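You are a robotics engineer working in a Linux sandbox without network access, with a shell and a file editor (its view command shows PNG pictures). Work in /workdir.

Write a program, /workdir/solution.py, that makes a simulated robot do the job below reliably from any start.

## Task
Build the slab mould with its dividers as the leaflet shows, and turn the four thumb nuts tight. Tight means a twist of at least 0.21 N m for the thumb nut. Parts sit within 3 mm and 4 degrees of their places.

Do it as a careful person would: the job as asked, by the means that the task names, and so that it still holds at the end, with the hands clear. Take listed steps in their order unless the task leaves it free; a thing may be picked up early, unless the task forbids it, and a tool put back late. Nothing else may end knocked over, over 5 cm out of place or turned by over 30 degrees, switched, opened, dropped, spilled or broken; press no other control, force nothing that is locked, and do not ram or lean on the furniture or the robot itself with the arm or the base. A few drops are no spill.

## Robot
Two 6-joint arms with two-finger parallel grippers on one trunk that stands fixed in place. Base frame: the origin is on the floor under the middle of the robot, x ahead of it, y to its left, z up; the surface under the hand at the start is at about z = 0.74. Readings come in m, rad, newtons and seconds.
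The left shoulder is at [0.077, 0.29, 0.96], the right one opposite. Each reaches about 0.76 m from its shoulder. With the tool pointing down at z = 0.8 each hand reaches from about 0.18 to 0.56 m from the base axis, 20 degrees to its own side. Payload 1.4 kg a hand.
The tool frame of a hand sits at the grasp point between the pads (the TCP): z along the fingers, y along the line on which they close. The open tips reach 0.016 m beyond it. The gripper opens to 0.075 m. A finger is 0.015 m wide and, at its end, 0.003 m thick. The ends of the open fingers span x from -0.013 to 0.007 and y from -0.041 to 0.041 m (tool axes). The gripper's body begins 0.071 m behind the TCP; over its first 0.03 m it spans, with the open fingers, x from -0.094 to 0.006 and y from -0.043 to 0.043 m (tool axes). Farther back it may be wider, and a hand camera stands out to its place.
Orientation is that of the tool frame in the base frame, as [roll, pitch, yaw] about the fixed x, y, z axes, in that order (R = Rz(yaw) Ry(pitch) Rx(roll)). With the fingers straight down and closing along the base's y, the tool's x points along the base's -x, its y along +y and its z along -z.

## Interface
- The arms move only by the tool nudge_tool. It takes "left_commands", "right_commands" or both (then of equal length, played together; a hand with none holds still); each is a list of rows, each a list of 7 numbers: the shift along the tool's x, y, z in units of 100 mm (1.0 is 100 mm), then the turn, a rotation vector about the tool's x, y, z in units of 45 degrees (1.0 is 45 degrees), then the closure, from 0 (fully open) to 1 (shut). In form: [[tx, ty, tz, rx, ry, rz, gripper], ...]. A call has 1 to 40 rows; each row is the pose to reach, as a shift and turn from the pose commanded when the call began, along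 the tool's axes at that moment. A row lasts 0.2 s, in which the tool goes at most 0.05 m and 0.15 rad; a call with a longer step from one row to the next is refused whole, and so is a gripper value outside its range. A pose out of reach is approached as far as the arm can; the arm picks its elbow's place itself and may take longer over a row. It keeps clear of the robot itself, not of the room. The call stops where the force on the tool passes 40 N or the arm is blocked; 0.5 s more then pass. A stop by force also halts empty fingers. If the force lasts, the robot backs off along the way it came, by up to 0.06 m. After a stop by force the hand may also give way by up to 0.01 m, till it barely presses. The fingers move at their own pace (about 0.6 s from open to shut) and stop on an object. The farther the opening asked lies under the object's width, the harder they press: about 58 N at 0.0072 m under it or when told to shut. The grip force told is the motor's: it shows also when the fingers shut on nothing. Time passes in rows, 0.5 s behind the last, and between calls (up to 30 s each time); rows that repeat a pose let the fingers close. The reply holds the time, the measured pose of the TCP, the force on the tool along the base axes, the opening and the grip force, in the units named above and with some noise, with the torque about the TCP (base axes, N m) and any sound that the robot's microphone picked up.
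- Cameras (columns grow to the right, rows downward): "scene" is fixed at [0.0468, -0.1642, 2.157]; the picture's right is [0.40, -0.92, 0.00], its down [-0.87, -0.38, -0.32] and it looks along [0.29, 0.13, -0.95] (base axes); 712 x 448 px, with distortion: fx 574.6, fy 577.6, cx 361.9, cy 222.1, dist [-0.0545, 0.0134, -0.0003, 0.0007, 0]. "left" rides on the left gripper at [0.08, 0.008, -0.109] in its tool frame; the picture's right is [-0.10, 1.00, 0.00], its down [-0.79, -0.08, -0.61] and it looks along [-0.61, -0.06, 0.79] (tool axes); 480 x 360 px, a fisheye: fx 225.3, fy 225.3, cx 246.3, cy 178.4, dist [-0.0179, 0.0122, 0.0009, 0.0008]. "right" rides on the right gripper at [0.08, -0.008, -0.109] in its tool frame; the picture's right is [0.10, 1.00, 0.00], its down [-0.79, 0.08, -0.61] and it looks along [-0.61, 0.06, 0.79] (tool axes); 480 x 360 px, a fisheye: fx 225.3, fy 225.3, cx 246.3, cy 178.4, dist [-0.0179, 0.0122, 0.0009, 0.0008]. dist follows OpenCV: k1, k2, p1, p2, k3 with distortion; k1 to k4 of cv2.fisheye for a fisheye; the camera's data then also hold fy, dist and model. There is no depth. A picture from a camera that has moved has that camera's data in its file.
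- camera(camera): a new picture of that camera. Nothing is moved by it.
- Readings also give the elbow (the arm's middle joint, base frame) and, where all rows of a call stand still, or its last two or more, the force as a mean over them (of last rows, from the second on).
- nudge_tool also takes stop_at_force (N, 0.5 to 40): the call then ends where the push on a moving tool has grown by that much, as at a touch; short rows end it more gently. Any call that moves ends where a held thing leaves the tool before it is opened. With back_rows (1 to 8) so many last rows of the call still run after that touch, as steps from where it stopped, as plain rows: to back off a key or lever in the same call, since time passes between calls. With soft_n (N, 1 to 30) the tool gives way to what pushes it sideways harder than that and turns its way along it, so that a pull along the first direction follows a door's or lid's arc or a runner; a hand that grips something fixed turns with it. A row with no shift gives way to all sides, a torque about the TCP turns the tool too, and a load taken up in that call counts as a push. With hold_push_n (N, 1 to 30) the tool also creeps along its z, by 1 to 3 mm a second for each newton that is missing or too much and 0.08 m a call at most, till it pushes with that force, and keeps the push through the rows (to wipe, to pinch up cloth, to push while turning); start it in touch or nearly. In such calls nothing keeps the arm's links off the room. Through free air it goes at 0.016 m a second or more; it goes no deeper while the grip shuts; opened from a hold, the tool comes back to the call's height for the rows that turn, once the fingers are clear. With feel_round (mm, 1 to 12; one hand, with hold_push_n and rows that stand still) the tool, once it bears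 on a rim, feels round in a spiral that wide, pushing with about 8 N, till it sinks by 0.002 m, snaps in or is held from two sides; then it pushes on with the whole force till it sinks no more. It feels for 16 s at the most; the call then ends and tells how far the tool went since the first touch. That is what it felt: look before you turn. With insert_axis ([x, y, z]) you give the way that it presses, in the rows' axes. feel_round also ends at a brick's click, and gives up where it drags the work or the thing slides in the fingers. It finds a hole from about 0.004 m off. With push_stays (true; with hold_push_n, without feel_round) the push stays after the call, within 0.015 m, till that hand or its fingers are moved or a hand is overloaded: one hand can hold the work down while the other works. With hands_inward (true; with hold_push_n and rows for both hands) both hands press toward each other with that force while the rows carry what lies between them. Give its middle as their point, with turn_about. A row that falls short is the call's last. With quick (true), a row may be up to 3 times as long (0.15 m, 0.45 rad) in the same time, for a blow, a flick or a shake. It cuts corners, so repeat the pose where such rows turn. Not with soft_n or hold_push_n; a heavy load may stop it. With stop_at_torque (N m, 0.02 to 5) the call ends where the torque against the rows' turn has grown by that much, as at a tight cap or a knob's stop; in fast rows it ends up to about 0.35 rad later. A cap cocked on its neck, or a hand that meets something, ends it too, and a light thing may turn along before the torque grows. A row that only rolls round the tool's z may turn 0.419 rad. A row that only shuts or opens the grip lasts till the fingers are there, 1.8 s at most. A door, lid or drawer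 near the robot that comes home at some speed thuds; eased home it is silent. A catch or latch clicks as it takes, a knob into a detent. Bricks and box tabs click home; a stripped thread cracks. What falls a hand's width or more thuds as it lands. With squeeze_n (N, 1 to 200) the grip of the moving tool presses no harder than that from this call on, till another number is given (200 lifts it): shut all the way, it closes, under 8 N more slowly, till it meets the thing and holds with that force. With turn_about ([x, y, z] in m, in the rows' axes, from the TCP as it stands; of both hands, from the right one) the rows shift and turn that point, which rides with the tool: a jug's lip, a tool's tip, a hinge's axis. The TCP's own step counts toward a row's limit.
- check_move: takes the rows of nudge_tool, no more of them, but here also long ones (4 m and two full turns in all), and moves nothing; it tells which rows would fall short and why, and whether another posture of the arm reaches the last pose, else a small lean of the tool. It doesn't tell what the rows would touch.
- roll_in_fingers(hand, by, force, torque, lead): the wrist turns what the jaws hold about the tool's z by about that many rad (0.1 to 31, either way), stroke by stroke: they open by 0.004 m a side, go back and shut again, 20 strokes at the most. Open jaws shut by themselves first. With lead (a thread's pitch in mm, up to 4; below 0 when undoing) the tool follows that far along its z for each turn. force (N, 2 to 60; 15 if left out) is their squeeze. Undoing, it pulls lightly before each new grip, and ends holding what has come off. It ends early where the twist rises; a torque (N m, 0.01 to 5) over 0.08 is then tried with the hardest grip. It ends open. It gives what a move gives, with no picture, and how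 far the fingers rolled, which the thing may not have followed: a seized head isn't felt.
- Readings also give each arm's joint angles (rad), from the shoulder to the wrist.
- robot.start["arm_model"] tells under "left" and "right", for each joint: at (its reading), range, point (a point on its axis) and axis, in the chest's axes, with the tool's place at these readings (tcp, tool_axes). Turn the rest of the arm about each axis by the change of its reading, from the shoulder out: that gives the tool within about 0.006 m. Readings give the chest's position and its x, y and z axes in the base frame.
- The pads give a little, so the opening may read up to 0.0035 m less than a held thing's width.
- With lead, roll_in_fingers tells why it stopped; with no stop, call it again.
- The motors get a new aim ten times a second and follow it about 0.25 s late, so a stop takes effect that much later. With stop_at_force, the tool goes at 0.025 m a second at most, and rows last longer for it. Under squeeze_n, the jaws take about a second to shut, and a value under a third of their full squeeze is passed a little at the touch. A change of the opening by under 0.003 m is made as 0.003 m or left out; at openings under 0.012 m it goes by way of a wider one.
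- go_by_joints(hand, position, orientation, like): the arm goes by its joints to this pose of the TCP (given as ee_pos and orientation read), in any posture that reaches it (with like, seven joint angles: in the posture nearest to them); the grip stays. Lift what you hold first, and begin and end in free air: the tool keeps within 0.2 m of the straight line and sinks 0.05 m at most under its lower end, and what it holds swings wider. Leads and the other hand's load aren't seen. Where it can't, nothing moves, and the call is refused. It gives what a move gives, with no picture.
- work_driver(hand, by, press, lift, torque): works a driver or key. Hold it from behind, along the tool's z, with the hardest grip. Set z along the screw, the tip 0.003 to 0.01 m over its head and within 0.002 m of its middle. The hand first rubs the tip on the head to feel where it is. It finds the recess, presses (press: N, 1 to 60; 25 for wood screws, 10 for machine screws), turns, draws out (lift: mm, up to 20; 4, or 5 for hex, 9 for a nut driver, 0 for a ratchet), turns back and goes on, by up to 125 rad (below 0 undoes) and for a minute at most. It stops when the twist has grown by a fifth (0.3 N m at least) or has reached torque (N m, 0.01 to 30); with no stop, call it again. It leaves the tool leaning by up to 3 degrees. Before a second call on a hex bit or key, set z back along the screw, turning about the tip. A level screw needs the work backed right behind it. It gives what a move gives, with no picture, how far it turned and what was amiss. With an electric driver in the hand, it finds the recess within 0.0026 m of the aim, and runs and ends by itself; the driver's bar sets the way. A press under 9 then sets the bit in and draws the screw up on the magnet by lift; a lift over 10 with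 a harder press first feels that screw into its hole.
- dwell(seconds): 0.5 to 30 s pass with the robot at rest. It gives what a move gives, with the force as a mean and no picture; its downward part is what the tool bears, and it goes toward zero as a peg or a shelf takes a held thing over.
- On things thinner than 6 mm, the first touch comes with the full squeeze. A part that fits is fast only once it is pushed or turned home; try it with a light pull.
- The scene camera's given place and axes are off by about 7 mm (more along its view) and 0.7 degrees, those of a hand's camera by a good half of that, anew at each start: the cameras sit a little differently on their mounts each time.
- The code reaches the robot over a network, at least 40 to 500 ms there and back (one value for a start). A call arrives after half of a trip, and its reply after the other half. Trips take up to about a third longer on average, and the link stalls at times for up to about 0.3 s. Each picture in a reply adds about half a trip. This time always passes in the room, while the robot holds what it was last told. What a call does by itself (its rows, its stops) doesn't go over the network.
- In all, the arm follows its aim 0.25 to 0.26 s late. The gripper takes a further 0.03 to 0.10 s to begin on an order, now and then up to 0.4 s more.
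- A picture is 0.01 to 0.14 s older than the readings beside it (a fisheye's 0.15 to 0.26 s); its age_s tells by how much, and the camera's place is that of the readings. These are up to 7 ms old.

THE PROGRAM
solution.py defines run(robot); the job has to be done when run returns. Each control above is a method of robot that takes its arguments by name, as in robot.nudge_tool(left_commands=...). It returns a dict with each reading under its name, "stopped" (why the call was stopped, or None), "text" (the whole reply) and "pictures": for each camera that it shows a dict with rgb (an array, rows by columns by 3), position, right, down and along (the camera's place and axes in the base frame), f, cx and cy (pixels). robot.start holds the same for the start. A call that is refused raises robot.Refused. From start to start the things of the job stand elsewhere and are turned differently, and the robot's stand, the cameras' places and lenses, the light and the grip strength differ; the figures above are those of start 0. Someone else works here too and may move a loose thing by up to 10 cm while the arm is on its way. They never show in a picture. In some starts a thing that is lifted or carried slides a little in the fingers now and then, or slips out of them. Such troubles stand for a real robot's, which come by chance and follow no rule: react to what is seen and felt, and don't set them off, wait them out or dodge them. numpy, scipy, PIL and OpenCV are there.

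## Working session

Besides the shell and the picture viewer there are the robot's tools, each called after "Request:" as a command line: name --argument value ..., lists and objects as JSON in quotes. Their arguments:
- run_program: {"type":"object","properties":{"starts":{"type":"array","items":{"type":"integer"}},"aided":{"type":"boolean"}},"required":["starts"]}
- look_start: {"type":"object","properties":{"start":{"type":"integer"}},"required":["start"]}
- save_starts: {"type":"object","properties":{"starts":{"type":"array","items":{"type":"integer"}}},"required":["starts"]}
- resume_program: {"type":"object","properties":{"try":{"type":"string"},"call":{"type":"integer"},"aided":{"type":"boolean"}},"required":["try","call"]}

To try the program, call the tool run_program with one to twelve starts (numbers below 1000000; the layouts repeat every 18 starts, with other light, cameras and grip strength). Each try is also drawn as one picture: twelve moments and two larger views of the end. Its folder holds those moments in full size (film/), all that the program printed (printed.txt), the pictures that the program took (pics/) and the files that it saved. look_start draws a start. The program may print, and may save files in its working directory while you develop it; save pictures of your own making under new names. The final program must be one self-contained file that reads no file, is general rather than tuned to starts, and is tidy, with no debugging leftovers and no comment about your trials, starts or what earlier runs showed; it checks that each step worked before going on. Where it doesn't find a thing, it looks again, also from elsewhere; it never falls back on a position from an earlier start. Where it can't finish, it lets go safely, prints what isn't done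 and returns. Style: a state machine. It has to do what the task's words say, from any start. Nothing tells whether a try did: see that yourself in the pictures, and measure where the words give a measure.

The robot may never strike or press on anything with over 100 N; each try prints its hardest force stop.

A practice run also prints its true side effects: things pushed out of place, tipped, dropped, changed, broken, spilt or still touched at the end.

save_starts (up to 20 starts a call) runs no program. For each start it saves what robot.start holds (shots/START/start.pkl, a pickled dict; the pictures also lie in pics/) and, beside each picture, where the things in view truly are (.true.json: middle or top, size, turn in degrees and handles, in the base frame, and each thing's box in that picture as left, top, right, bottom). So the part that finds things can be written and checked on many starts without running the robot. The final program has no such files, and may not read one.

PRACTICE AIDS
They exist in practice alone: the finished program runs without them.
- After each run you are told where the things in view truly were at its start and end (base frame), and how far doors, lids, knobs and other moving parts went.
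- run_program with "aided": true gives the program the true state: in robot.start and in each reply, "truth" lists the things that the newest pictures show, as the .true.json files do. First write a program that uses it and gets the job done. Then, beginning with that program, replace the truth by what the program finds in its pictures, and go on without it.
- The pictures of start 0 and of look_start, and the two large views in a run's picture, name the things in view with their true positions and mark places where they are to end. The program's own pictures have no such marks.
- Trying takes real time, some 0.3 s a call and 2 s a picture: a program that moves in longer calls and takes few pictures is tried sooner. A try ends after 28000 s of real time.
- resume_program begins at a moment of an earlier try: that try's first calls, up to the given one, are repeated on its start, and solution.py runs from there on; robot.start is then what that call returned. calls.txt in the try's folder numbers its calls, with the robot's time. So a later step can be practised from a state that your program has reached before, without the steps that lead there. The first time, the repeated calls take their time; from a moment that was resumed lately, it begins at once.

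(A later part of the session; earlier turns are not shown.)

```bash
cd /workdir; cat src/g_plan.py
```

```text
# ---------------------------------------------------------------- choosing grasps, places and viewpoints

LIFT = 0.042
HAND_OVER_LIFT = 0.07
LEEWAY = 0.05
# How high over its seat a part meets the rest of the mould, and how high it is brought in.
ENTRY = {END_WALL: 0.073, SIDE_WALL: 0.045, LONG_DIVIDER: 0.045, SHORT_DIVIDER: 0.045, BAR: 0.028, NUT: 0.016}
HOVER = {shape: 0.085 if shape is SIDE_WALL else height + 0.02 for shape, height in ENTRY.items()}
STEADY = (END_WALL, SIDE_WALL, BAR, NUT)
NUT_OPENING = 0.056
RACK_SHIFT, RACK_TURN = 0.042, 24.5 * DEG

# In the thing's frame: the tool as the open hand reaches for it and once the pads have squared it up, and the
# way from which the hand comes. The span is the thing's width between the pads.
Hold = collections.namedtuple("Hold", "awkward reach hold way span opening")
Grasp = collections.namedtuple("Grasp", Hold._fields + ("cost", "arm", "thing", "place"))


def cost_of(grasp):
    return grasp.cost if grasp else 40


def thickness(shape):
    return NUT_WIDTH if shape is NUT else shape.size[1]


def turns(shape):
    """The turns about the upright that leave a part the same."""
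    return spin(Z, np.arange(0, 360, {NUT: 20, END_WALL: 360}.get(shape, 180)) * DEG)


def pinch(yaw, along, tips, tilt):
    """Tool poses that straddle a long thing, with the fingertips at a height."""
    height = tips + 0.016 * np.cos(tilt) + 0.0055 * np.abs(np.sin(tilt))
    return planar(0, 0, height, yaw) @ slide(X, along - 0.006 * np.sin(tilt)) @ spin(Y, -tilt) @ DOWN


def awkwardness(along, tilt):
    return (along / 0.04) ** 2 + ((tilt - 5 * DEG) / (30 * DEG)) ** 2


@functools.cache
def upright_holds(shape):
    """Ways to take a thing from its top."""
    is_round = shape in (NUT, STUD)
    yaw, along, tilt, lean = grid(np.arange(0, 360, 20 if is_round else 180) * DEG,
                                  [0.0] if is_round else np.linspace(-1, 1, 21) * (shape.high[0] - 0.014),
                                  np.arange(-25, 51, 5) * DEG, np.arange(-40, 41, 8) * DEG if shape is END_WALL else [0.0])
    tips = {NUT: 4, BAR: 2.5, STUD: 66}.get(shape, 22) * MM
    hold, span = pinch(yaw, along, tips, tilt), np.full(len(yaw), thickness(shape))
    reach = slide(Z, tips + 0.011) @ spin(X, lean) @ slide(Z, -tips - 0.011) @ hold
    return Hold(awkwardness(along, tilt) + np.abs(lean) / (6 * DEG), reach, hold, np.tile(Z, (len(yaw), 1)), span,
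                span + 0.022 + 0.025 * np.abs(np.sin(lean)))


def end_holds(shape):
    """Ways to take a thing from its top that leave room for the other hand."""
    holds = upright_holds(shape)
    reach = apply(holds.hold, [-0.02, 0, -0.08])[:, 0]
    return holds._replace(awkward=holds.awkward / 4 + 3 - 30 * np.minimum(np.abs(reach), 0.1))


@functools.cache
def any_holds(shape):
    """Ways to take a part from any side."""
    if shape is NUT:
        yaw, tilt = grid(np.arange(0, 360, 15) * DEG, np.arange(0, 360, 15) * DEG)
        hold, span = planar(*NUT_HEAD, yaw) @ spin(Y, tilt) @ slide(Z, 0.0135) @ DOWN, np.full(len(yaw), thickness(NUT))
        return Hold(np.sin(tilt) ** 2, hold, hold, -hold[:, :3, 2], span, span + 0.022)
    alongs = np.array([0, -10, 10, -36, 36, -44, 44, -80, 80]) * MM
    quarter, yaw, along, tilt, depth = grid(np.arange(4), [0, np.pi], alongs[np.abs(alongs) < shape.high[0] - 0.014],
                                            np.arange(-20, 51, 10) * DEG, np.array([3.3, 7, 11, 20]) * MM)
    side, span = frame(shape.middle) @ spin(X, quarter * np.pi / 2), shape.size[1 + quarter % 2]
    hold = side @ pinch(yaw, along, shape.size[2 - quarter % 2] / 2 - depth, tilt)
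    return Hold(awkwardness(along, tilt) + 4 - 200 * depth, hold, hold, side[:, :3, 2], span, span + 0.022)


@contextlib.contextmanager
def supposing(node, T):
    before, node.T = node.T, T
    try:
        yield
    finally:
        node.T = before


class Planner(Finder):
    """Chooses how to hold things, where to put them and from where to look at them."""

    def __init__(self, robot):
        super().__init__(robot)
        self.restlessness, self.left_lying = 0.0, []

    def loose(self, shape):
        """The parts of a kind that are not on the base, the nearest first."""
        parts = [thing for thing in self.things if thing.shape is shape and thing.parent is not self.base]
        return sorted(parts, key=lambda thing: thing.world()[0, 3])

    def stands(self, thing):
        return thing.T[2, 3] < TABLE + 0.003 and tilt_of(thing.T) < 5 * DEG

    def ease(self, arm, poses, lift=LIFT, way=Z):
        """The leeway at tool poses and on the way to them."""
        return np.minimum(leeway(arm.posture(poses)), leeway(arm.posture(slide(way, lift) @ poses)))

    def elbow_room(self, arm, pose, openings, ignore, lift=LIFT, way=Z, astray=0.0):
        """The least room that the hand has as it comes to the pose and shuts, if it goes so far astray."""
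        poses = slide(way, np.linspace(0, lift, 3)) @ pose
        if astray:
            poses = np.concatenate([slide(axis, astray) @ poses[:2] for axis in (X, -X, Y, -Y)])
        return self.room(arm, arm.posture(poses), openings, ignore, laden=False, shy=False).min()

    def clearance(self, thing, poses, ignore=()):
        """How far the thing, with what it carries, would stand from all else at each of the poses."""
        family = self.family(thing)
        points = np.vstack([apply(inv(thing.world()) @ node.world(), node.shape.filling(0.015)) for node in family])
        others = [body for body in self.things + self.obstacles[1:] if body not in family and body not in ignore]
        return gaps(apply(poses, points), others).min(-1)

    # ------------------------------------------------------------ grasps

    def choose_grasp(self, thing, places, lift=LIFT, arms=None, extra=0.0, holds=upright_holds):
        """The handiest grasp that takes the thing to one of the places, or None; each place may cost extra."""
        holds, T = holds(thing.shape), thing.world()
        ways, options = holds.way @ T[:3, :3].T, []
        for arm in arms or self.arms:
            start = self.ease(arm, T @ holds.reach, LIFT, ways)
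            some = np.flatnonzero((start > LEEWAY) & (ways[:, 2] > 0.4))
            some = some[np.argsort(holds.awkward[some])[:max(40000 // len(places), 200)]]
            if len(some):
                ease = np.minimum(start[some], self.ease(arm, places[:, None] @ holds.hold[some], lift))
                cost = holds.awkward[some] + 4 * (1 - ways[some, 2]) + 0.25 / np.clip(ease, LEEWAY, 0.8) + np.reshape(extra, (-1, 1))
                cost += self.random.uniform(0, self.restlessness, len(some))
                cost[ease < LEEWAY] = np.inf
                options += [(cost[p, g], arm, some[g], p) for g in range(len(some))
                            for p in np.argsort(cost[:, g])[:8] if cost[p, g] < np.inf]
        ignore = [thing, self.base] if thing.shape is STUD else [thing]

        @functools.cache
        def can_take(arm, g, astray):
            return self.elbow_room(arm, T @ holds.reach[g], (holds.span[g], holds.opening[g]), ignore, LIFT, ways[g], astray) > 0

        @functools.cache
        def can_place(arm, g, p, astray):
            return self.elbow_room(arm, places[p] @ holds.hold[g], holds.span[g] + np.array([0, 0.013]), ignore, lift, Z, astray) > 0

        @functools.cache
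        def hidden(arm, g):
            eye = (slide(ways[g], LIFT) @ T @ holds.reach[g] @ arm.camera.T)[:3, 3]
            return np.mean(first_hit(eye, apply(T, thing.shape.core), [body for body in self.things if body not in ignore])[0] < 1)

        best = None
        for cost, arm, g, p in sorted(options, key=lambda option: option[0]):
            if best and cost > best.cost or can_take.cache_info().misses + can_place.cache_info().misses > (120 if best else 700):
                break
            if can_take(arm, g, 0) and can_place(arm, g, p, 0):
                cost += 2.5 * (not can_take(arm, g, 0.004)) + 1.5 * (not can_place(arm, g, p, 0.002))
                cost += 4 * ramp(hidden(arm, g), 0.2, 0.7)
                if not best or cost < best.cost:
                    best = Grasp(*(values[g] for values in holds), cost, arm, thing, places[p])
        return best

    def seat_poses(self, shape):
        return np.concatenate([self.base.world() @ seat @ turns(shape) for seat in self.empty_seats(shape)])

    def grasp_for_seat(self, thing):
        return self.choose_grasp(thing, self.seat_poses(thing.shape), HOVER[thing.shape])

    def pair_off(self, parts):
        """Shares the empty seats out among parts of one kind; returns a grasp for each, or None where there is none."""
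        shape = parts[0].shape
        grasps = [[self.choose_grasp(part, seat @ turns(shape), HOVER[shape], extra=3 * norm((seat - part.world())[:3, 3]))
                   for seat in self.base.world() @ self.empty_seats(shape)] for part in parts]
        pairs = linear_sum_assignment([[cost_of(grasp) ** 2 for grasp in row] for row in grasps])
        return [grasps[part][seat] for part, seat in zip(*pairs)]

    def choose_place(self, arm, places, lift=LIFT, favourite=None):
        """The handiest of the places for the part that the arm holds, or None."""
        tools = places @ inv(arm.held.T)
        ease, openings = self.ease(arm, tools, lift), (arm.span, arm.span + 0.008)
        liking = ease + (0 if favourite is None else norm((places - favourite)[:, :3, 3]) < 0.01)
        return next((places[i] for i in np.argsort(-liking)[:40]
                     if ease[i] > 0 and self.elbow_room(arm, tools[i], openings, [], lift) > -0.002), None)

    def spots(self, thing, margin):
        """Poses at which the thing could stand free on the table or, if it is an end wall, on the base's plate."""
        low, high = self.patch
        x, y, yaw = self.random.uniform((*low, -np.pi), (*high, np.pi), (8000, 3)).T
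        poses = planar(x, y, TABLE, yaw)
        feet = apply(poses, thing.shape.filling(1))
        on_table = np.all((feet[..., :2] > low) & (feet[..., :2] < high), (1, 2))
        on_plate = np.all(np.abs(apply(inv(self.base.world()), feet)[..., :2]) < BASE.high[:2], (1, 2)) & (thing.shape is END_WALL)
        poses[:, 2, 3] += on_plate * PLATE * MM
        poses, on_plate = poses[on_table], on_plate[on_table]
        return poses[self.clearance(thing, raised(poses, on_plate * 1.1 * margin)) > margin]

    def grasp_for_regrasp(self, thing):
        """A grasp that sets the thing down where it can be taken afresh for a seat."""
        holds, spots = upright_holds(thing.shape), self.spots(thing, 0.02)
        hold = holds.hold[holds.awkward < 0.5]
        seats = self.seat_poses(thing.shape)
        ease = np.max([np.minimum(self.ease(arm, spots[:, None] @ hold),
                                  self.ease(arm, seats[:, None] @ hold, HOVER[thing.shape]).max(0)).max(1) for arm in self.arms], 0)
        spots = spots[ease > 0.12][:100]
        while len(spots):
            grasp = self.choose_grasp(thing, spots, extra=2 * norm(spots[:, :3, 3] - thing.world()[:3, 3]))
            if grasp is None:
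                break
            with supposing(thing, grasp.place):
                onward = self.grasp_for_seat(thing)
            if cost_of(onward) < 4:
                return grasp
            spots = spots[norm(twist(inv(grasp.place) @ spots) * [20, 20, 20, 1, 1, 1]) > 0.7]
        return None

    def grasp_for_hand_over(self, thing):
        """A grasp that just lifts the thing, however it lies."""
        lifted = raised(thing.world(), 0.06)[None]
        options = [self.choose_grasp(thing, lifted, 0.01, holds=holds) for holds in (end_holds, any_holds)]
        return min(options, key=cost_of)

    def choose_hand_over(self, giver, seats):
        """A grasp by which the other hand takes the held part by its top, with the part's place in the air, or None."""
        part, taker, holds = giver.held, self.other(giver), upright_holds(giver.held.shape)
        some = np.flatnonzero((holds.awkward < 6) & (holds.opening == holds.opening.min()))
        hand = np.vstack([finger_points(side, holds.span[0], holds.opening.min()) for side in (-1, 1)]
                         + [points for _, points in LIMB_POINTS[:len(HAND)]])
        gap = gaps(apply(part.world() @ holds.hold[some], hand), giver.standing(giver.q)[:-1]).min(1)
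        some, gap = some[gap > 0.004], gap[gap > 0.004]
        x, y, z, yaw, pitch, roll = self.random.uniform((0.28, -0.15, 0.9, -np.pi, -0.5, -2), (0.45, 0.15, 1.0, np.pi, 0.5, 2), (20000, 6)).T
        places = planar(x, y, z, yaw) @ spin(Y, pitch) @ spin(X, roll)
        giving = self.ease(giver, places @ inv(part.T), 0.05, -(places @ inv(part.T))[:, :3, 2])
        places, giving = places[giving > 0.15][:400], giving[giving > 0.15][:400]
        if not len(some) or not len(places):
            return None
        ease = np.minimum(self.ease(taker, places[:, None] @ holds.hold[some], HAND_OVER_LIFT, places[:, None, :3, 2]), giving[:, None])
        onward = self.ease(taker, seats[:, None] @ holds.hold[some], HOVER[part.shape]).max(0)
        cost = holds.awkward[some] + 0.04 / np.minimum(gap, 0.025) + 0.6 / np.clip(ease, 0.01, 0.5) + 0.3 / np.clip(onward, 0.03, 0.3)
        for p, g in zip(*np.unravel_index(np.argsort(cost, None)[:150], cost.shape)):
            q = giver.posture(places[p] @ inv(part.T))
            way = taker.posture(places[p] @ slide(Z, np.array([0, HAND_OVER_LIFT])) @ holds.hold[some[g]])
            rooms = [self.room(arm, postures, [WIDEST], [part], shy=False).min() for arm, postures in ((giver, q), (taker, way))]
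            apart = min(gaps(taker.cloud(way), giver.standing(q)[len(HAND):len(LIMBS)]).min(),
                        gaps(giver.cloud([q]), taker.standing(way[0])[len(HAND):len(LIMBS)]).min())
            if ease[p, g] > 0.1 and min(rooms) > 0.02 and apart > 0.02:
                return Grasp(*(values[some[g]] for values in holds), cost[p, g], taker, part, places[p])
        return None

    # ------------------------------------------------------------ bringing things within reach

    def base_goal(self):
        """Where the base has to stand for both arms to reach all of the mould, or None if it stands well."""
        def strain(poses):
            studs = apply(poses, np.pad(STUDS, ((0, 0), (0, 1))) * MM)
            far = np.array([norm((studs - arm.root[:3, 3])[..., :2]) for arm in self.arms])
            return np.maximum(far.min(0).max(-1), 0.47) + 0.25 * np.maximum(far.max((0, -1)), 0.62)

        T = self.base.world()
        x, y, turn = grid(np.arange(-0.16, 0.001, 0.005), np.arange(-0.08, 0.081, 0.01), np.linspace(0, 1, 3))
        goals = planar(T[0, 3] + x, T[1, 3] + y, TABLE, yaw_of(T) - turn * wrap(yaw_of(T) - np.pi / 2, np.pi))
        goals = goals[apply(goals, BASE.filling(1))[..., 0].min(1) > self.patch[0][0] - 0.018]
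        cost = strain(goals) + 0.1 * norm(goals[:, :3, 3] - T[:3, 3])
        for i in np.argsort(cost):
            if cost[i] > strain(T) - 0.012:
                break
            if self.way_is_free(self.base, goals[i]):
                return goals[i]
        return None

    def movable_nuts(self):
        return [nut for nut in self.loose(NUT) if nut not in self.left_lying and self.restlessness < 3]

    def way_is_free(self, thing, goal):
        """Whether the thing can slide to the goal without meeting anything that cannot be put aside."""
        room = self.clearance(thing, between(thing.world(), goal, np.linspace(0, 1, 7)), self.movable_nuts())
        return room.min() > min(room[0] - 0.002, 0.012) and room[-1] > 0.014

    def rack_goal(self, rack):
        """A place near by from which all of the rack's load can be taken to the mould, or None if it stands well."""
        def ease(poses):
            least = []
            for part in parts:
                holds = upright_holds(part.shape)
                tools = (poses @ part.T)[:, None] @ holds.reach[holds.awkward < 3][::3]
                least.append(np.max([self.ease(arm, tools).max(1) for arm in self.arms], 0))
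            return np.minimum(np.min(least, 0), 0.3)

        def bother(pose):
            with supposing(rack, pose):
                kinds = [list(kind) for _, kind in itertools.groupby(parts, lambda part: part.shape)]
                return max(cost_of(grasp) for kind in kinds for grasp in self.pair_off(kind)) - 15 * ease(pose[None])[0]

        T, parts, first = rack.world(), self.members(rack), self.first_places[rack]
        best = (bother(T) - 2, None)
        x, y, turn = grid(np.arange(-0.04, 0.001, 0.008), np.arange(-0.03, 0.031, 0.01), np.arange(-24, 25, 4) * DEG)
        goals = planar(T[0, 3] + x, T[1, 3] + y, TABLE, yaw_of(T) + turn)
        near = (norm((goals - first)[:, :2, 3]) < RACK_SHIFT) & (np.abs(wrap(yaw_of(goals) - yaw_of(first))) < RACK_TURN)
        goals = goals[near][np.argsort((np.hypot(x, y) + 0.1 * np.abs(turn))[near] - ease(goals[near]))]
        for goal in itertools.islice((goal for goal in goals if self.way_is_free(rack, goal)), 0, 24, 3):
            if best[0] < 0:
                break
            best = min(best, (bother(goal), goal), key=lambda option: option[0])
        return best[1]

    def choose_handles(self, thing, goal):
        """Grasps by which to slide the thing to the goal: the base by its two near studs, a rack by one of its parts."""
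        def grasp(handle, arms=None):
            return self.choose_grasp(handle, (goal @ inv(thing.T) @ handle.world())[None], arms=arms)

        if thing is self.base:
            studs = sorted((Node(frame((x * MM, y * MM, 0)), thing, STUD) for x, y in STUDS), key=lambda stud: stud.world()[0, 3])
            grasps = [grasp(stud, [arm]) for stud, arm in zip(sorted(studs[:2], key=lambda stud: -stud.world()[1, 3]), self.arms)]
            return grasps if all(grasps) else []
        parts = sorted(self.members(thing), key=lambda part: part.world()[0, 3])
        return list(itertools.islice(filter(None, map(grasp, parts)), 1))

    def nuts_in_way(self, thing, goal):
        way = [Node(T @ inv(thing.world()) @ node.world(), shape=node.shape)
               for T in between(thing.world(), goal, np.linspace(0, 1, 6)) for node in self.family(thing)]
        return [nut for nut in self.movable_nuts()
                if gaps(nut.T[:3, 3], way) < min(gaps(nut.T[:3, 3], self.family(thing)) - 0.002, 0.026)], way

    def grasp_for_parking(self, part, way, distance=0.02):
        """A grasp that puts the part aside, so far from the way: on a roomy spot near by, or else on a tighter one."""
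        for margin, least in ((0.022, 0.2), (0.014, 0.1), (0.008, -0.2)):
            spots = self.spots(part, margin)
            spots = spots[(gaps(spots[:, :3, 3], way, 0.2) > distance + margin) & (spots[:, 2, 3] < TABLE + MM)]
            spots = spots[np.max([self.ease(arm, raised(spots, 0.02) @ DOWN) for arm in self.arms], 0) > least][:150]
            grasp = len(spots) and self.choose_grasp(part, spots, extra=2 * norm((spots - part.world())[:, :3, 3]))
            if grasp:
                return grasp
        return None

    def swings(self, part):
        """Ways to swing one end of a long part nearer, as (footing, end, motions); the handiest outcome first."""
        footing = planar(*apply(part.T, part.shape.middle)[:2], TABLE, wrap(yaw_of(part.T) + np.pi / 2, np.pi) - np.pi / 2)
        options = []
        for end in (-1, 1):
            pivot, cost = footing @ slide(X, -0.89 * end * part.shape.high[0]), 30
            for angle in np.arange(44, 7, -6) * DEG:
                swing = pivot @ spin(Z, np.linspace(0, -end * angle, 5)) @ inv(pivot)
                if self.clearance(part, swing[2:] @ part.T).min() > 0.003:
                    with supposing(part, swing[-1] @ part.T):
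                        grasp = self.grasp_for_seat(part) if part.shape is BAR and self.stands(part) else self.grasp_for_hand_over(part)
                    cost = grasp.cost + 5 * angle if grasp else max(cost, 15) + 1
                    options.append((cost, footing, end, swing))
        return [option[1:] for option in sorted(options, key=lambda option: option[0])]

    def pulls(self, nut):
        """Ways to pull a nut straight nearer, in the form of swings."""
        x, y, _ = min((nut.T[:3, 3] - arm.root[:3, 3] for arm in self.arms), key=norm)
        for distance, aside in itertools.product((0.07, 0.05, 0.03), np.array([0, 15, -15, 30, -30]) * DEG):
            footing = planar(*apply(nut.T, NUT.middle)[:2], TABLE, np.arctan2(y, x) + aside - np.pi / 2)
            pull = slide(footing[:3, 1], np.linspace(0, -distance, 5))
            if self.clearance(nut, pull[1:] @ nut.T).min() > 0.003:
                yield footing, 0, pull

    def choose_hook(self, part):
        """(arm, tool poses, the part's new pose) to draw a far part nearer with a fingertip behind it, or None."""
        corners = apply(part.world(), part.shape.points)
        if part.parent or apply(part.world(), part.shape.filling(1))[:, 2].min() > TABLE + 0.003:
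            return None
        along, aside, pitch, righting, roll = grid(np.linspace(0.4, 0.8, 5), np.arange(-40, 41, 10) * DEG,
                                                   np.arange(15, 56, 5) * DEG, [0, 15 * DEG], np.arange(-105, 106, 15) * DEG)
        awkward = ((aside / 0.5) ** 2 + (pitch / 0.7) ** 2 + ((aside - roll) % np.pi - np.pi / 2) ** 2
                   * (9 if part.shape is NUT else 1) + ((along - 0.65) / 0.24) ** 2)
        hands = spin(Y, np.outer(np.linspace(0, 1, 5), righting) - pitch) @ DOWN @ spin(Z, roll) @ slide(Z, -0.016)
        for (footing, end, swing), arm in itertools.product((self.pulls if part.shape is NUT else self.swings)(part), self.arms):
            length, width, height = apply(inv(footing), corners).max(0)
            tips = footing @ planar(end * along * length, width + 0.006, max(height - 0.0065, 0.0025), np.pi / 2 + aside)
            tools = swing[:, None] @ tips @ hands
            ease = self.ease(arm, tools[::2], 0.03).min(0)
            some = np.flatnonzero(ease > LEEWAY)
            for i in some[np.argsort(awkward[some] + 0.1 / np.minimum(ease[some], 0.4))[:100]]:
                if self.room(arm, arm.posture(tools[:, i]), [0], [part], shy=False).min() > -0.0005:
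                    return arm, inv(part.T) @ tools[:, i], swing[-1] @ part.T
        return None

    def choose_strokes(self, nut):
        """An arm, if it can be a well bent one, and tool poses in the base's frame for a stroke that tightens the nut."""
        yaws, best = np.arange(144) * -5 * DEG, (0, None, None)
        for arm, tilt in itertools.product(self.arms, np.arange(0, 41, 8) * DEG):
            poses = frame(nut.T[:3, 3] * [1, 1, 0]) @ pinch(yaws, 0.0, (NUT_SEAT + 5) * MM, tilt)
            tools = self.base.world() @ poses
            q, good = arm.posture(tools), self.ease(arm, tools, 0.02) > 0.06
            good[good] = self.room(arm, q[good], (thickness(NUT), NUT_OPENING), [nut], laden=False, shy=False) > 0
            for bend in (0.8, 0.6, 0.35):
                for usable, run in itertools.groupby(range(len(yaws)), (good & (q[:, 2] > bend)).__getitem__):
                    run = list(run)
                    swing = np.abs(np.diff(q[run, :5], axis=0)).sum(0).max()
                    worth = usable * len(run) * bend ** 2 * np.exp(-2 * tilt) / (1 + swing / 2)
                    if worth > best[0] and len(run) > 6:
                        best = (worth, arm, poses[run])
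        if best[1] is None:
            raise Trouble("no hand can turn the thumb nut")
        return best[1:]

    # ------------------------------------------------------------ viewpoints

    def viewpoint(self, arm, points, busy=(), facing=None, nearest=0.15, unlike=()):
        """A posture from which the camera sees the points, clear of the other arm at its busy postures and unlike other views."""
        other = self.other(arm)
        round_about, steep, far, right, up, roll = self.random.uniform(
            (-np.pi, 0.2, nearest, -0.5, 0.1, -np.pi), (np.pi, 1.15, nearest + 0.3, 0.5, 0.55, np.pi), (8000, 6)).T
        cameras = (frame(points.mean(0)) @ spin(Z, round_about) @ spin(Y, steep) @ slide(Z, far) @ DOWN
                   @ spin(Z, roll) @ spin(Y, right) @ spin(X, -up))
        q = np.vstack([arm.aimed(), arm.posture(cameras @ inv(arm.camera.T))])
        q = q[(leeway(q) > 0.1) | (np.arange(len(q)) == 0)]
        cameras = arm.frames(q)[:, 6] @ arm.camera.T
        pixels = arm.lens.project(apply(inv(cameras), points))
        across, down = np.moveaxis(pixels - arm.lens.centre, -1, 0)
        sight = points - cameras[:, None, :3, 3]
        worth = arm.lens.inside(pixels, 22) * (np.abs(across) > 45 + 1.2 * down) / np.maximum(norm(sight), nearest)
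        if facing is not None:
            worth = worth * (0.4 + np.minimum(np.abs(unit(sight) @ facing), 0.6))
        for view in unlike:
            worth = worth * (0.3 + ramp(norm(unit(sight) - unit(points - view.camera.world()[:3, 3])), 0, 0.7))
        worth = worth * (0.8 + 0.2 * np.exp(-3 * norm(q - arm.aimed())))[:, None] * np.exp(-0.08 * norm(q - arm.aimed()))[:, None]
        limbs = [limb for posture in (busy if len(busy) else [other.q]) for limb in other.standing(posture)]
        bodies = [thing for thing in self.things if thing is not other.held] + limbs
        best = (0, None)
        for i in np.argsort(-worth.sum(1))[:500]:
            if worth[i].sum() <= best[0]:
                break
            if gaps(arm.cloud([q[i]]), limbs, 0.1).min() > 0.045 + 0.03 * min(self.restlessness, 1.5):
                score = worth[i] @ (first_hit(cameras[i, :3, 3], points, bodies)[0] > 0.96)
                if score > best[0] and self.room(arm, q[i], [arm.opening], shy=False) > 0.02:
                    best = (score, q[i])
        if best[1] is None:
            raise Trouble("there is no place to look from")
        note("viewpoint", arm.hand, round(best[0] / len(points), 2), best[1].round(2))  #dbg
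        return best[1]
```

```bash
cd /workdir; cat src/i_job.py
```

```text
# ---------------------------------------------------------------- the job as a state machine

MOST_TROUBLES = 12
MOST_PICKS = 10
ROOM_TO_SWING = 0.09


class Job(Handler):
    """Each state is a method that does one step, checks it and names the next state."""

    def __init__(self, robot):
        super().__init__(robot)
        self.state, self.troubles, self.picks = "survey", 0, 0
        self.grasp = self.spot = self.seat = self.goal = self.part = None
        self.to_arrange, self.twists = [], {}

    def work(self):
        while self.state:
            checkpoint(self)  #dbg
            try:
                self.state = getattr(self, self.state)()
            except (Trouble, self.robot.Refused, ValueError, np.linalg.LinAlgError) as trouble:
                note("TROUBLE", self.state, trouble, "" if isinstance(trouble, Trouble) else __import__("traceback").format_exc())  #dbg
                print(f"{self.state}: {trouble}")
                self.troubles += 1
                self.restlessness = 0.5 * (self.troubles - 1)
                if self.state in ("give_up", "withdraw"):
                    self.state = "report"
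                else:
                    self.state = "recover" if self.troubles <= MOST_TROUBLES else "give_up"

    def advanced(self):
        self.troubles = self.picks = self.restlessness = 0

    def due(self):
        """The kind of part that the leaflet asks for next."""
        return None if self.to_arrange else next((shape for shape in SEATS if self.empty_seats(shape)), None)

    def strays(self):
        """Parts that have fallen over or lie on top of something."""
        return [thing for thing in self.things if thing.shape in SEATS and thing.parent is None and not self.stands(thing)]

    def slack_nuts(self):
        return [nut for nut in self.things if nut.shape is NUT and nut.parent is self.base and nut not in self.twists]

    # ------------------------------------------------------------ the states

    def survey(self):
        self.take_stock(self.survey_views())
        self.to_arrange = [thing for thing in self.things if thing is self.base or thing.shape in RACK_LOADS]
        self.advanced()
        return "choose"

    def choose(self):
        if self.missing:
            return "find"
        if self.holder():
            return "carry"
        if self.strays():
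            return "plan"
        if self.to_arrange:
            return "arrange"
        if self.slack_nuts():
            return "screw"
        return "plan" if self.due() else "withdraw"

    def find(self):
        """Looks for a thing that is not where it was."""
        thing = self.missing[0]
        gone = thing if thing.parent in self.arms + [None] else self.what_has_gone(thing)
        if thing.parent in self.arms:
            self.search_in_hand(thing.parent)
        elif gone:
            self.search(gone)
            self.adopt(gone)
        self.missing = [node for node in self.missing if (gone or thing) not in node.chain()]
        return "choose"

    def what_has_gone(self, part):
        """Looks again at a part on the base or in a rack; returns it or its carrier if that has gone, else None."""
        arm = min((arm for arm in self.arms if not arm.held), key=lambda arm: norm(arm.root[:3, 3] - part.world()[:3, 3]))
        self.face(arm, np.vstack([apply(node.world(), node.shape.filling(1)) for node in part.chain()]), nearest=0.2)
        self.doubt(part, 1)
        views = [self.photograph(arm)]
        seen = self.observe(views)
        if not set(seen) & set(self.family(part.parent)):
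            return part.parent
        if part in seen or part.shape is STUD or self.presence(part, views) > 0.6:
            return None
        part.attach(None)
        self.twists.pop(part, None)
        return part

    def adopt(self, part):
        """Notes a part that has been found in a seat, or in a rack, as being there."""
        for carrier, place in self.berths(part.shape) if part.shape in SEATS else ():
            play = (0.004, 0.004, 0.008 if part.shape is NUT else SEATED) if carrier is self.base else (0.025, 0.005, 0.003)
            for pose in carrier.world() @ place @ turns(part.shape):
                if np.all(np.abs(self.misfit(part, pose) @ pose[:3, :3]) < play):
                    part.attach(carrier)
                    self.belief.loosen(part, IN_SEAT, keep=0)

    def arrange(self):
        """Draws the base and then the racks within reach, putting nuts aside that lie in the way."""
        thing = self.to_arrange[0]
        if self.goal is None:
            self.goal = self.base_goal() if thing is self.base else self.rack_goal(thing)
        if self.goal is not None:
            note("goal", thing.shape.name, thing.T[:2, 3].round(3), round(yaw_of(thing.T) / DEG), self.goal[:2, 3].round(3), round(yaw_of(self.goal) / DEG))  #dbg
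            nuts, way = self.nuts_in_way(thing, self.goal)
            if nuts:
                self.grasp = self.grasp_for_parking(nuts[0], way)
                if self.grasp is None:
                    self.left_lying.append(nuts[0])
                    self.goal = None
                    return "choose"
                self.spot = self.grasp.place
                return "pick"
            grasps = self.choose_handles(thing, self.goal)
            if grasps:
                self.drag(thing, grasps, self.goal)
                self.advanced()
        self.goal = None
        self.to_arrange.pop(0)
        return "choose"

    def plan(self):
        """Chooses the next part: a fallen one first, and no other while one lies on the base."""
        strays = self.strays()
        groups = [[part] for part in strays]
        if all(gaps(apply(part.T, part.shape.core), [self.base]).min() > 0.01 for part in strays):
            parts = [part for part in self.loose(self.due()) if part not in strays]
            groups += [[part] for part in parts] if self.due() in (END_WALL, BAR) else [parts]
        for parts in filter(None, groups):
            state = self.plan_for(parts)
            if state != "pick":
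                state = self.plan_clearing(parts[0]) or state
            if state:
                return state
        part = groups[0][0]
        self.missing.append(part)
        self.to_arrange += part.chain()[1:]
        raise Trouble(f"no hand can take the {part.shape.name}")

    def plan_for(self, parts):
        """Chooses how to get one of the parts: straight to its seat, or else by a detour; None if there is no way."""
        part, shape = parts[0], parts[0].shape
        direct = min(self.pair_off(parts), key=cost_of) if shape is self.due() else None
        detour = self.goal = None
        if cost_of(direct) > (7 if shape in (END_WALL, BAR) else 12):
            if shape is BAR and self.stands(part):
                self.goal = self.choose_hook(part)
            if not self.goal and shape in STEADY and tilt_of(part.world()) < 20 * DEG:
                detour = self.grasp_for_regrasp(part) if shape is self.due() else self.grasp_for_parking(part, [self.base])
        self.grasp = detour or direct or self.grasp_for_hand_over(part)
        self.part, self.spot = part, detour.place if detour else None
        if not self.goal and not self.grasp:
            self.goal = self.choose_hook(part)
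        return "fetch" if self.goal else self.grasp and "pick"

    def plan_clearing(self, part):
        """Chooses how to get a nut away that lies close to a part which is hard to take; None if there is none."""
        for nut in self.loose(NUT):
            if nut is not part and gaps(nut.T[:3, 3], [part], 0.2) < ROOM_TO_SWING:
                grasp = self.grasp_for_parking(nut, [part], ROOM_TO_SWING)
                hook = None if grasp else self.choose_hook(nut)
                if grasp or hook:
                    self.part, self.grasp, self.spot, self.goal = nut, grasp, grasp and grasp.place, hook
                    return "pick" if grasp else "fetch"
        return None

    def fetch(self):
        self.hook(self.part, *self.goal)
        self.goal = None
        return self.count_pick("choose")

    def count_pick(self, following):
        self.picks += 1
        return following if self.picks <= MOST_PICKS else "give_up"

    def pick(self):
        g = self.grasp  #dbg
        note("grasp", g.thing.shape.name, g.thing.world()[:3, 3].round(3), g.arm.hand, "cost", round(g.cost, 1), "along", round(g.hold[0, 3] / MM), "tilt", round(180 - tilt_of(g.hold) / DEG), "lean", round(norm(twist(inv(g.hold) @ g.reach)[3:]) / DEG), "to", g.place[:3, 3].round(3), self.spot is None)  #dbg
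        self.pick_up(self.grasp)
        return self.count_pick("carry")

    def carry(self):
        """Decides where the held part goes: to the spot planned for it, to a seat, or to the other hand."""
        arm = self.holder()
        part, shape = arm.held, arm.held.shape
        if self.spot is not None and self.choose_place(arm, self.spot[None], 0.03) is not None:
            return "put_down"
        is_due = shape is self.due()
        places = self.seat_poses(shape) if is_due else self.spots(part, 0.03)
        place = self.choose_place(arm, places, HOVER[shape], self.grasp and self.grasp.place)
        if place is not None and is_due:
            self.seat, self.spot = inv(self.base.world()) @ place, None
            return "fit"
        if place is None and shape in STEADY:
            place = self.choose_place(arm, self.spots(part, 0.03), 0.03)
        self.spot = place
        if place is not None:
            return "put_down"
        self.grasp = self.choose_hand_over(arm, places[:40])
        return "pass_on" if self.grasp else "shed"

    def put_down(self):
        self.set_down(self.holder(), self.spot)
        self.spot = None
        return "choose"

    def pass_on(self):
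        g = self.grasp  #dbg
        note("hand-over", g.arm.hand, "cost", round(g.cost, 1), (twist(g.place) / sigma(1, 1)).round(), "along", round(g.hold[0, 3] / MM), "tilt", round(180 - tilt_of(g.hold) / DEG))  #dbg
        self.hand_over(self.grasp)
        return self.count_pick("carry")

    def fit(self):
        arm = self.holder()
        self.part = arm.held
        if any(self.insert(arm, self.seat, end) for end in (1, -1, 1)):
            return "check"
        if self.part.shape in STEADY:
            self.spot = self.choose_place(arm, self.spots(self.part, 0.03), 0.03)
        elif self.troubles % 2:
            self.grasp = self.choose_hand_over(arm, self.seat_poses(self.part.shape))
            if self.grasp:
                return "pass_on"
        raise Trouble(f"the {self.part.shape.name} does not go in")

    def check(self):
        """Looks whether the part sits in its seat."""
        part, is_nut = self.part, self.part.shape is NUT
        part.T = raised(self.seat, (THREAD_START - NUT_SEAT) * MM * is_nut)
        self.belief.loosen(part, IN_SEAT, keep=0)
        seen = self.look(*self.arms)
        note("checked", part.shape.name, part in seen, (twist(inv(self.seat) @ part.T) / sigma(1, 1)).round(1))  #dbg
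        if not is_nut and (part not in seen or self.misfit(part, self.base.world() @ self.seat)[:, 2].max() > SEATED):
            part.attach(None)
            self.missing.insert(0, part)
            raise Trouble(f"the {part.shape.name} is not seen in its seat")
        self.advanced()
        return "choose"

    def screw(self):
        nut = self.slack_nuts()[0]
        self.twists[nut] = self.screw_down(nut)
        nut.T = upright(nut.T, NUT_SEAT * MM)
        self.belief.loosen(nut, IN_SEAT)
        self.advanced()
        return "choose"

    def recover(self):
        """Gets the hands into free air."""
        for arm in self.arms:
            if arm.has_lost():
                part, arm.held, self.spot = arm.held, None, None
                part.parent, part.T = None, upright(part.world(), TABLE)
                self.missing.insert(0, part)
        self.relax(self.arms)
        for arm in sorted(self.arms, key=lambda arm: -arm.T[2, 3]):
            with contextlib.suppress(Trouble):
                self.back_off(arm)
        self.goal = None
        return "choose" if self.patch else "survey"

    def shed(self):
        self.lay_down(self.holder())
        return "choose"

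    def give_up(self):
        self.recover()
        if self.holder():
            self.shed()
        return "withdraw"

    def withdraw(self):
        for arm in self.arms:
            self.travel(arm, self.home(arm))
        return "report"

    def report(self):
        if not self.patch:
            print("Not done: the kit was not found, and nothing is built.")
            return None
        undone = [f"{len(self.empty_seats(shape))} x {shape.name} not fitted" for shape in SEATS if self.empty_seats(shape)]
        if len(self.twists) < len(STUDS):
            undone.append(f"{len(STUDS) - len(self.twists)} x thumb nut not tight")
        print("Not done: " + ", ".join(undone) if undone else "The mould is built and its four thumb nuts are tight.")
        return None


def run(robot):
    Job(robot).work()
```

```bash
cd /workdir; cat src/h_hand.py
```

```text
# ---------------------------------------------------------------- handling parts

# Where each hand looks from at first: place, yaw, pitch and opening.
SURVEY = [(0.36, 0.10, 0.99, -10, 20, WIDEST), (0.48, 0.27, 0.97, 0, 30, 0.04), (0.32, 0.33, 0.99, 0, 0, 0.0)]
IN_HAND = sigma((2, 0.2, 2), (0.3, 1.5, 0.3))
CREEP = sigma((1, 0.03, 1), (0.05, 0.7, 0.05))
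SET_DOWN = sigma((3, 3, 0.3), (0.2, 0.2, 2))
SEATED = 0.0028
DIP = 0.007
AMPLE_TORQUE = 0.45


def between_pads(T):
    """The tool pose that a grasp asks for, in the tool's frame, once the pads have squared the part up."""
    for _ in range(3):
        T = frame(turn=np.cross(T[:3, 1], Y)) @ T
    return slide(Y, -T[1, 3]) @ T


def upright(T, level):
    return planar(T[0, 3], T[1, 3], level, yaw_of(T))


class Handler(Planner):
    """Takes things, watches them in the hand and sets them in their places."""

    # ------------------------------------------------------------ looking for things

    def survey_views(self):
        views = []
        for arm in self.arms:
            for x, y, z, yaw, pitch, opening in SURVEY:
                pose = planar(x, y * arm.side, z, yaw * arm.side * DEG) @ spin(Y, -pitch * DEG) @ DOWN
                pose = pose @ untwist(self.random.uniform(-1, 1, 6) * sigma(20, 10) * min(self.restlessness, 1))
                arm.opening = 0 if arm.held else opening
                self.travel(arm, within_limits(arm.posture(pose)))
                views.append(self.kept(self.photograph(arm, gauge=arm.opening > 0)))
        return views + [self.kept(self.photograph())]

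    def face(self, arm, points, **options):
        """Takes an empty hand to where its camera sees the points."""
        arm.opening = 0
        self.travel(arm, self.viewpoint(arm, points, **options))

    def search(self, thing):
        """Finds a thing that has moved or fallen: round its last place first, then all over the table."""
        last, family = thing.world(), self.family(thing)
        locate = self.locate_part if thing.shape in SEATS else self.locate
        points = apply(upright(last, TABLE), np.stack(grid([-0.1, 0, 0.1], [-0.1, 0, 0.1], [0.03]), 1))
        views = []
        for arm in self.arms:
            if not arm.held:
                self.face(arm, points, nearest=0.22, unlike=views)
                views.append(self.photograph(arm))
                self.observe(views[-1:], skip=family)
                self.kept(views[-1])
                self.travel(arm, self.home(arm))
        if not locate(thing, views + [self.kept(self.photograph())], around(last, 0.27), 0.66):
            views += self.survey_views()
            self.observe(views, within=3, skip=family)
            if not locate(thing, views, WORK_AREA, max(0.6 - 0.05 * self.restlessness, 0.45)):
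                raise Trouble(f"the {thing.shape.name} is not in sight")

    def search_in_hand(self, arm):
        """Finds how a part has slid between the pads."""
        part, other = arm.held, self.other(arm)
        self.face(other, apply(part.world(), part.shape.filling(1)), facing=arm.T[:3, 1])
        views = [self.photograph(each) for each in self.arms]
        x, z, turn = grid(np.linspace(-0.02, 0.02, 11), np.linspace(-0.02, 0.02, 11), np.linspace(-60, 60, 31) * DEG)
        poses = slide(X, x) @ slide(Z, z) @ spin(Y, turn) @ part.T
        known = [thing for thing in self.things if thing is not part]
        merit = sum(Clues(view, part.shape, known).merit(arm.T @ poses) for view in views)
        if not self.try_places(part, views, [(T, as_seen_from(T, 2 * IN_HAND)) for T in poses[np.argsort(-merit)[:4]]]):
            raise Trouble(f"the {part.shape.name} is not seen in the hand")

    def doubt(self, thing, times):
        """Allows for the thing to have shifted a little."""
        whole = thing.chain()[-1]
        if whole in self.arms:
            self.belief.loosen(thing, times * as_seen_from(thing.T, CREEP))
        else:
            self.belief.loosen(whole, times * self.lying_doubt(whole))
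        if whole.shape in RACK_LOADS:
            self.belief.loosen(thing, IN_RACK)

    def behold(self, things, arms, times=1):
        """Looks at things, and searches wider for those that are not quite where they were."""
        views = [self.photograph(arm) for arm in arms]
        for reaches in (NEAR_SEARCH, WIDE_SEARCH):
            for thing in things:
                self.doubt(thing, times)
            seen = self.observe(views, reaches=reaches)
            if set(seen) & set(self.family(self.base)):
                seen += [thing for thing in things if self.base in thing.chain()]
            seen += [arm.held for arm in self.arms if arm.held and arm.held.shape is NUT]
            for wall in things:
                if wall in seen and wall.shape is END_WALL and wall.is_loose():
                    self.check_facing(wall, views)
            things, times = [thing for thing in things if thing not in seen], 6
            if not things:
                return
        self.missing += things
        raise Trouble(f"the {things[0].shape.name} is not where it was")

    def check_facing(self, wall, views):
        """Makes sure in close views which side of an end wall has the grooves."""
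        fits = []
        for yaw in (0, np.pi):
            with supposing(wall, wall.T @ spin(Z, yaw)):
                fits.append(self.belief.fit([(view, wall) for view in views], self.things, reaches=(4, 3, 2.5)))
        this_way, other_way = (fit.details[wall] / max(fit.all_details[wall], 1) for fit in fits)
        if other_way > max(this_way + 0.05, 0.7) and fits[1].details[wall] > fits[0].details[wall]:
            wall.T = wall.T @ spin(Z, np.pi)
            raise Trouble("the end wall faces the other way")

    # ------------------------------------------------------------ taking and letting go

    def come_down(self, arm, thing, pose, opening, lift=LIFT, way=Z):
        """Brings the hand to a pose in the thing's frame, looking at the thing as it comes."""
        def short_by(distance):
            return thing.world() @ slide(way, distance) @ pose

        arm.opening = opening
        self.travel(arm, arm.posture(short_by(lift)))
        for distance in (0.62 * lift, 0):
            self.behold([thing], [arm])
            if self.straight(arm, short_by(distance), stride=0.01, stop_at_force=GUARD_FORCE):
                raise Trouble("the hand has met something")
        if not self.settle(arm, short_by(0), 1.5 * MM, 2):
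            raise Trouble("the hand has met something")

    def shut_on(self, grasps, squeeze=200):
        self.grip([grasp.arm for grasp in grasps], 0, squeeze)
        note("gripped", [round(grasp.arm.width / MM, 1) for grasp in grasps])  #dbg
        for grasp in grasps:
            if not -min(3.6 * MM, grasp.span / 2) < grasp.arm.width - grasp.span < 3 * MM:
                self.missing.append(grasp.thing)
                raise Trouble(f"the {grasp.thing.shape.name} is not between the fingers")

    def take_hold(self, grasp):
        """Shuts the hand on a part; a thin one that lies flat is felt for and held gently."""
        arm, thing = grasp.arm, grasp.thing
        by_edges = grasp.span > 0.04
        if by_edges:
            self.straight(arm, thing.world() @ slide(grasp.way, -0.002) @ grasp.reach, stride=0.002, stop_at_force=6)
        self.shut_on([grasp], 30 if by_edges else 200)
        thing.T = between_pads(inv(arm.T) @ thing.world() @ grasp.reach) @ inv(grasp.hold)
        thing.parent, arm.held, arm.span = arm, thing, arm.width
        self.belief.loosen(thing, as_seen_from(thing.T, IN_HAND), keep=0)

    def pick_up(self, grasp):
        arm, thing = grasp.arm, grasp.thing
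        self.make_way(arm, *(thing.world() @ slide(grasp.way, [0, LIFT]) @ grasp.reach))
        self.come_down(arm, thing, grasp.reach, grasp.opening, LIFT, grasp.way)
        self.take_hold(grasp)
        self.rise(arm, 0.07)
        self.behold([thing], [arm])

    def hand_over(self, grasp):
        taker, giver, part = grasp.arm, self.other(grasp.arm), grasp.thing
        self.travel(taker, self.home(taker))
        self.travel(giver, giver.posture(grasp.place @ inv(part.T)))
        self.come_down(taker, part, grasp.reach, grasp.opening, HAND_OVER_LIFT)
        self.take_hold(grasp)
        giver.held = None
        self.grip([giver], giver.span + 0.02)
        self.rise(giver, 0.06, -giver.T[:3, 2])
        self.travel(giver, self.home(giver))
        self.behold([part], [taker], 2)

    def bring(self, arm, pose, tolerance=0.7 * MM, tries=3):
        """Brings the held part to a pose; returns whether its way was free."""
        return self.settle(arm, pose @ inv(arm.held.T), tolerance, tries)

    def lower(self, arm, pose, force=14, stride=0.005, turn=0.04):
        """Takes the held part toward a pose till it meets resistance; returns how far above that it has stayed."""
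        self.straight(arm, pose @ inv(arm.held.T), stride=stride, turn=turn, stop_at_force=force)
        return self.misfit(arm.held, pose)[:, 2].mean()

    def misfit(self, part, pose):
        """How far the part's corners lie from where they would at the pose."""
        corners = NUT_HEAD[None] if part.shape is NUT else part.shape.filling(1)
        return apply(part.world(), corners) - apply(pose, corners)

    def let_go(self, arm, parent, lift=LIFT):
        part = arm.held
        self.relax([arm])
        part.attach(parent)
        arm.held = None
        self.grip([arm], arm.span + 0.014)
        self.rise(arm, lift)

    def set_down(self, arm, place):
        """Stands the held part on the table or on the plate."""
        part = arm.held
        self.make_way(arm, place @ inv(part.T))
        self.travel(arm, arm.posture(raised(place, 0.03) @ inv(part.T)))
        self.behold([part], [arm])
        self.bring(arm, raised(place, 0.008), 1.5 * MM, 2)
        self.lower(arm, raised(place, -0.002), force=8)
        self.let_go(arm, None)
        part.T = upright(part.T, place[2, 3])
        self.belief.loosen(part, SET_DOWN, keep=0)
        self.behold([part], [arm])

    def lay_down(self, arm):
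        """Puts the held part on a free spot, just as it is tilted."""
        def lowest():
            return apply(part.world(), part.shape.filling(1))[:, 2].min()

        part = arm.held
        place = self.choose_place(arm, self.spots(part, 0.04) @ inv(upright(part.world(), lowest())) @ part.world(), 0.03)
        if place is not None:
            self.travel(arm, arm.posture(raised(place, 0.03) @ inv(part.T)))
        self.lower(arm, raised(part.world(), TABLE - lowest()), force=8)
        self.let_go(arm, None)
        self.missing.insert(0, part)

    def back_off(self, arm):
        """Takes a hand up and, if it holds no part, home."""
        if not arm.held and arm.opening < arm.width - 2 * MM:
            self.grip([arm], min(arm.width + 0.013, WIDEST))
        if arm.T[2, 3] < TABLE + 0.15:
            self.rise(arm, TABLE + 0.15 - arm.T[2, 3])
        if not arm.held:
            self.travel(arm, self.home(arm), False)

    # ------------------------------------------------------------ bringing things within reach

    def drag(self, thing, grasps, goal):
        """Slides a thing over the table by its handles."""
        first, arms = grasps[0], [grasp.arm for grasp in grasps]
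        self.make_way(first.arm, first.thing.world() @ first.reach, first.place @ first.hold)
        for grasp in grasps:
            self.come_down(grasp.arm, grasp.thing, grasp.reach, grasp.opening)
        self.shut_on(grasps)
        holds = {arm: inv(thing.T) @ arm.T for arm in arms}
        for _ in range(2):
            self.follow({arm: self.line(arm, goal @ holds[arm]) for arm in arms}, stride=0.008, turn=0.03)
            note("dragged", [(arm.lag() / MM).round(1) for arm in arms], [self.reply[arm.hand + "_wrist_force"] for arm in arms])  #dbg
        self.relax(arms)
        thing.T = upright(between(*(arm.T @ inv(holds[arm]) for arm in (arms[0], arms[-1])), 0.5), TABLE)
        if thing.shape in RACK_LOADS:
            self.belief.loosen(first.thing, 3 * IN_RACK)
        self.grip(arms, first.opening)
        self.follow({arm: self.line(arm, raised(arm.T, LIFT)) for arm in arms}, stride=0.02)
        self.behold([first.thing], arms, 4)

    def hook(self, part, arm, sweep, outcome):
        self.make_way(arm, *(part.T @ sweep), raised(part.T @ sweep[-1], 0.04))
        self.come_down(arm, part, sweep[0], 0, 0.03, part.T[2, :3])
        self.straight(arm, *(part.T @ sweep[1:]), stride=0.008, turn=0.04)
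        self.rise(arm, 0.04)
        part.T = outcome
        self.missing.append(part)

    # ------------------------------------------------------------ building

    def insert(self, arm, seat, end):
        """Lowers the held part into its seat, with the other hand's camera looking on; returns whether it went in."""
        part, other = arm.held, self.other(arm)
        shape, entry = part.shape, ENTRY[part.shape]

        def over(height, shift=0.0, dip=0.0):
            return self.base.world() @ seat @ frame((shift * end, 0, height), (0, end * dip / shape.high[0], 0))

        tools, cameras = np.array([over(HOVER[shape]), over(entry), over(0)]) @ inv(part.T), [arm]
        if shape is NUT:
            self.make_way(arm, *tools)
        self.travel(arm, arm.posture(tools[0]))
        if shape is not NUT:
            self.face(other, apply(over(entry + 0.008), shape.filling(1)), busy=arm.posture(tools), facing=over(0)[:3, 1])
            cameras.append(other)
        self.behold([part, self.base], cameras)
        self.bring(arm, over(entry + 0.01), tries=2)
        self.behold([part], cameras)
        if shape in (END_WALL, BAR, NUT):
            entered = self.thread(arm, over, entry)
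        else:
            entered = self.slot(arm, over, entry, cameras)
        if entered and shape is not NUT:
            entered = self.press_home(arm, over(0), cameras)
        if entered:
            self.let_go(arm, self.base, 0.012 if shape is NUT else LIFT)
        else:
            self.relax([arm])
            self.rise(arm, over(HOVER[shape])[2, 3] - part.world()[2, 3])
        return entered

    def thread(self, arm, over, entry):
        """Starts a part with holes on its studs."""
        self.bring(arm, over(entry + 0.002), 1 * MM)
        short = self.lower(arm, over(entry - 0.009), force=9, stride=0.002)
        note("threaded", round(short / MM, 1), (twist(inv(over(entry - 0.009)) @ arm.held.world()) / sigma(1, 1)).round(1), (arm.lag() / MM).round(1), self.reply[arm.hand + "_wrist_force"])  #dbg
        return short < 0.005

    def slot(self, arm, over, entry, cameras):
        """Starts a wall or divider: one end dips in and is pushed against its stop, which lets the other end follow."""
        self.bring(arm, over(entry + DIP + 0.002, -0.002, DIP))
        if self.lower(arm, over(entry - 0.001, -0.002, DIP), force=9, stride=0.003) > 0.005:
            return False
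        self.bring(arm, over(entry - 0.001, 0.003, DIP))
        note("pushed", (twist(inv(over(entry - 0.001, 0, DIP)) @ arm.held.world()) / sigma(1, 1)).round(1), (arm.lag() / MM).round(1), self.reply[arm.hand + "_wrist_force"])  #dbg
        self.lower(arm, over(entry - 0.01, 0.0015), force=9, stride=0.002, turn=0.015)
        self.behold([arm.held], cameras, 3)
        note("slotted", (twist(inv(over(entry - 0.01)) @ arm.held.world()) / sigma(1, 1)).round(1), (arm.lag() / MM).round(1), self.reply[arm.hand + "_wrist_force"])  #dbg
        return self.misfit(arm.held, over(0))[:, 2].max() < entry - 0.003

    def press_home(self, arm, pose, cameras):
        """Lowers a part that has been started all the way; where it sticks, the hand eases off and looks."""
        for _ in range(3):
            self.relax([arm])
            short = self.lower(arm, raised(pose, -0.002)) - 0.002
            note("lowered", round(short / MM, 1), (twist(inv(pose) @ arm.held.world()) / sigma(1, 1)).round(1), (arm.lag() / MM).round(1), self.reply[arm.hand + "_wrist_force"])  #dbg
            if short > 0.0015:
                self.behold([arm.held], cameras, 3)
            if self.misfit(arm.held, pose)[:, 2].max() < SEATED:
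                return True
        return False

    # ------------------------------------------------------------ the thumb nuts

    def twist_felt(self, arm):
        return self.reply[arm.hand + "_ft_torque"][2]

    def reach_for_nut(self, nut):
        """Brings an open hand round a nut on its stud; returns the arm and the postures of a stroke."""
        arm, stroke = self.choose_strokes(nut)
        arm.opening = NUT_OPENING
        if norm(arm.T[:2, 3] - nut.world()[:2, 3]) < 0.02:
            self.rise(arm, 0.02)
        self.make_way(arm, *(self.base.world() @ stroke[::6]))
        self.come_down(arm, nut, inv(nut.T) @ stroke[0], NUT_OPENING, 0.025)
        return arm, self.base.world() @ stroke

    def roll(self, arm, poses, **options):
        return self.follow({arm: arm.posture(poses)}, stride=0.02, turn=0.36, quick=True, **options)

    def grip_nut(self, arm, nut, squeeze):
        self.grip([arm], 0, squeeze)
        if abs(arm.width - thickness(NUT)) > 4 * MM:
            self.missing.append(nut)
            raise Trouble("the thumb nut is not between the fingers")

    def screw_down(self, nut):
        """Runs the nut down with a light grip, then tightens it with a firm one; returns the twist that it took."""
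        arm, stroke = self.reach_for_nut(nut)
        turned = 0
        while turned < 9 * 2 * np.pi:
            self.grip_nut(arm, nut, 14)
            cut = self.roll(arm, raised(stroke, -1.5 * MM), stop_at_torque=0.12)
            reached = np.argmin(norm(arm.posture(stroke) - arm.q))
            turned += reached * 5 * DEG
            felt = self.twist_felt(arm)
            note("stroke", round(turned / 2 / np.pi, 2), cut and "cut", felt, ((arm.aimed() - arm.q) * 1e3).round())  #dbg
            self.grip([arm], NUT_OPENING)
            self.roll(arm, stroke[reached::-1])
            if cut or felt > 0.15:
                felt = self.tighten(arm, nut, stroke)
                if felt >= AMPLE_TORQUE:
                    self.rise(arm, 0.03)
                    return felt
        raise Trouble("the thumb nut does not get tight")

    def tighten(self, arm, nut, stroke):
        """Turns on in small steps until the twist is ample; returns the twist felt."""
        first = max(len(stroke) // 2 - 6, 0)
        self.roll(arm, stroke[:first + 1])
        self.grip_nut(arm, nut, 200)
        angle = felt = 0
        while felt < AMPLE_TORQUE and angle < min(60, 5 * len(stroke[first + 1:])) * DEG:
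            angle += (4 if felt < 0.2 else 2) * DEG
            self.follow({arm: arm.posture(between(stroke[first], stroke[first + 1], angle / (5 * DEG)))[None]}, stride=0.01, rest=3)
            felt = self.twist_felt(arm)
            note("  tighten", round(angle / DEG, 1), felt, ((arm.aimed() - arm.q) * 1e3).round(), round(yaw_of(arm.T) / DEG, 1), self.reply[arm.hand + "_wrist_force"])  #dbg
        self.relax([arm])
        self.grip([arm], NUT_OPENING)
        if felt < AMPLE_TORQUE:
            self.roll(arm, stroke[first::-1])
        return felt
```

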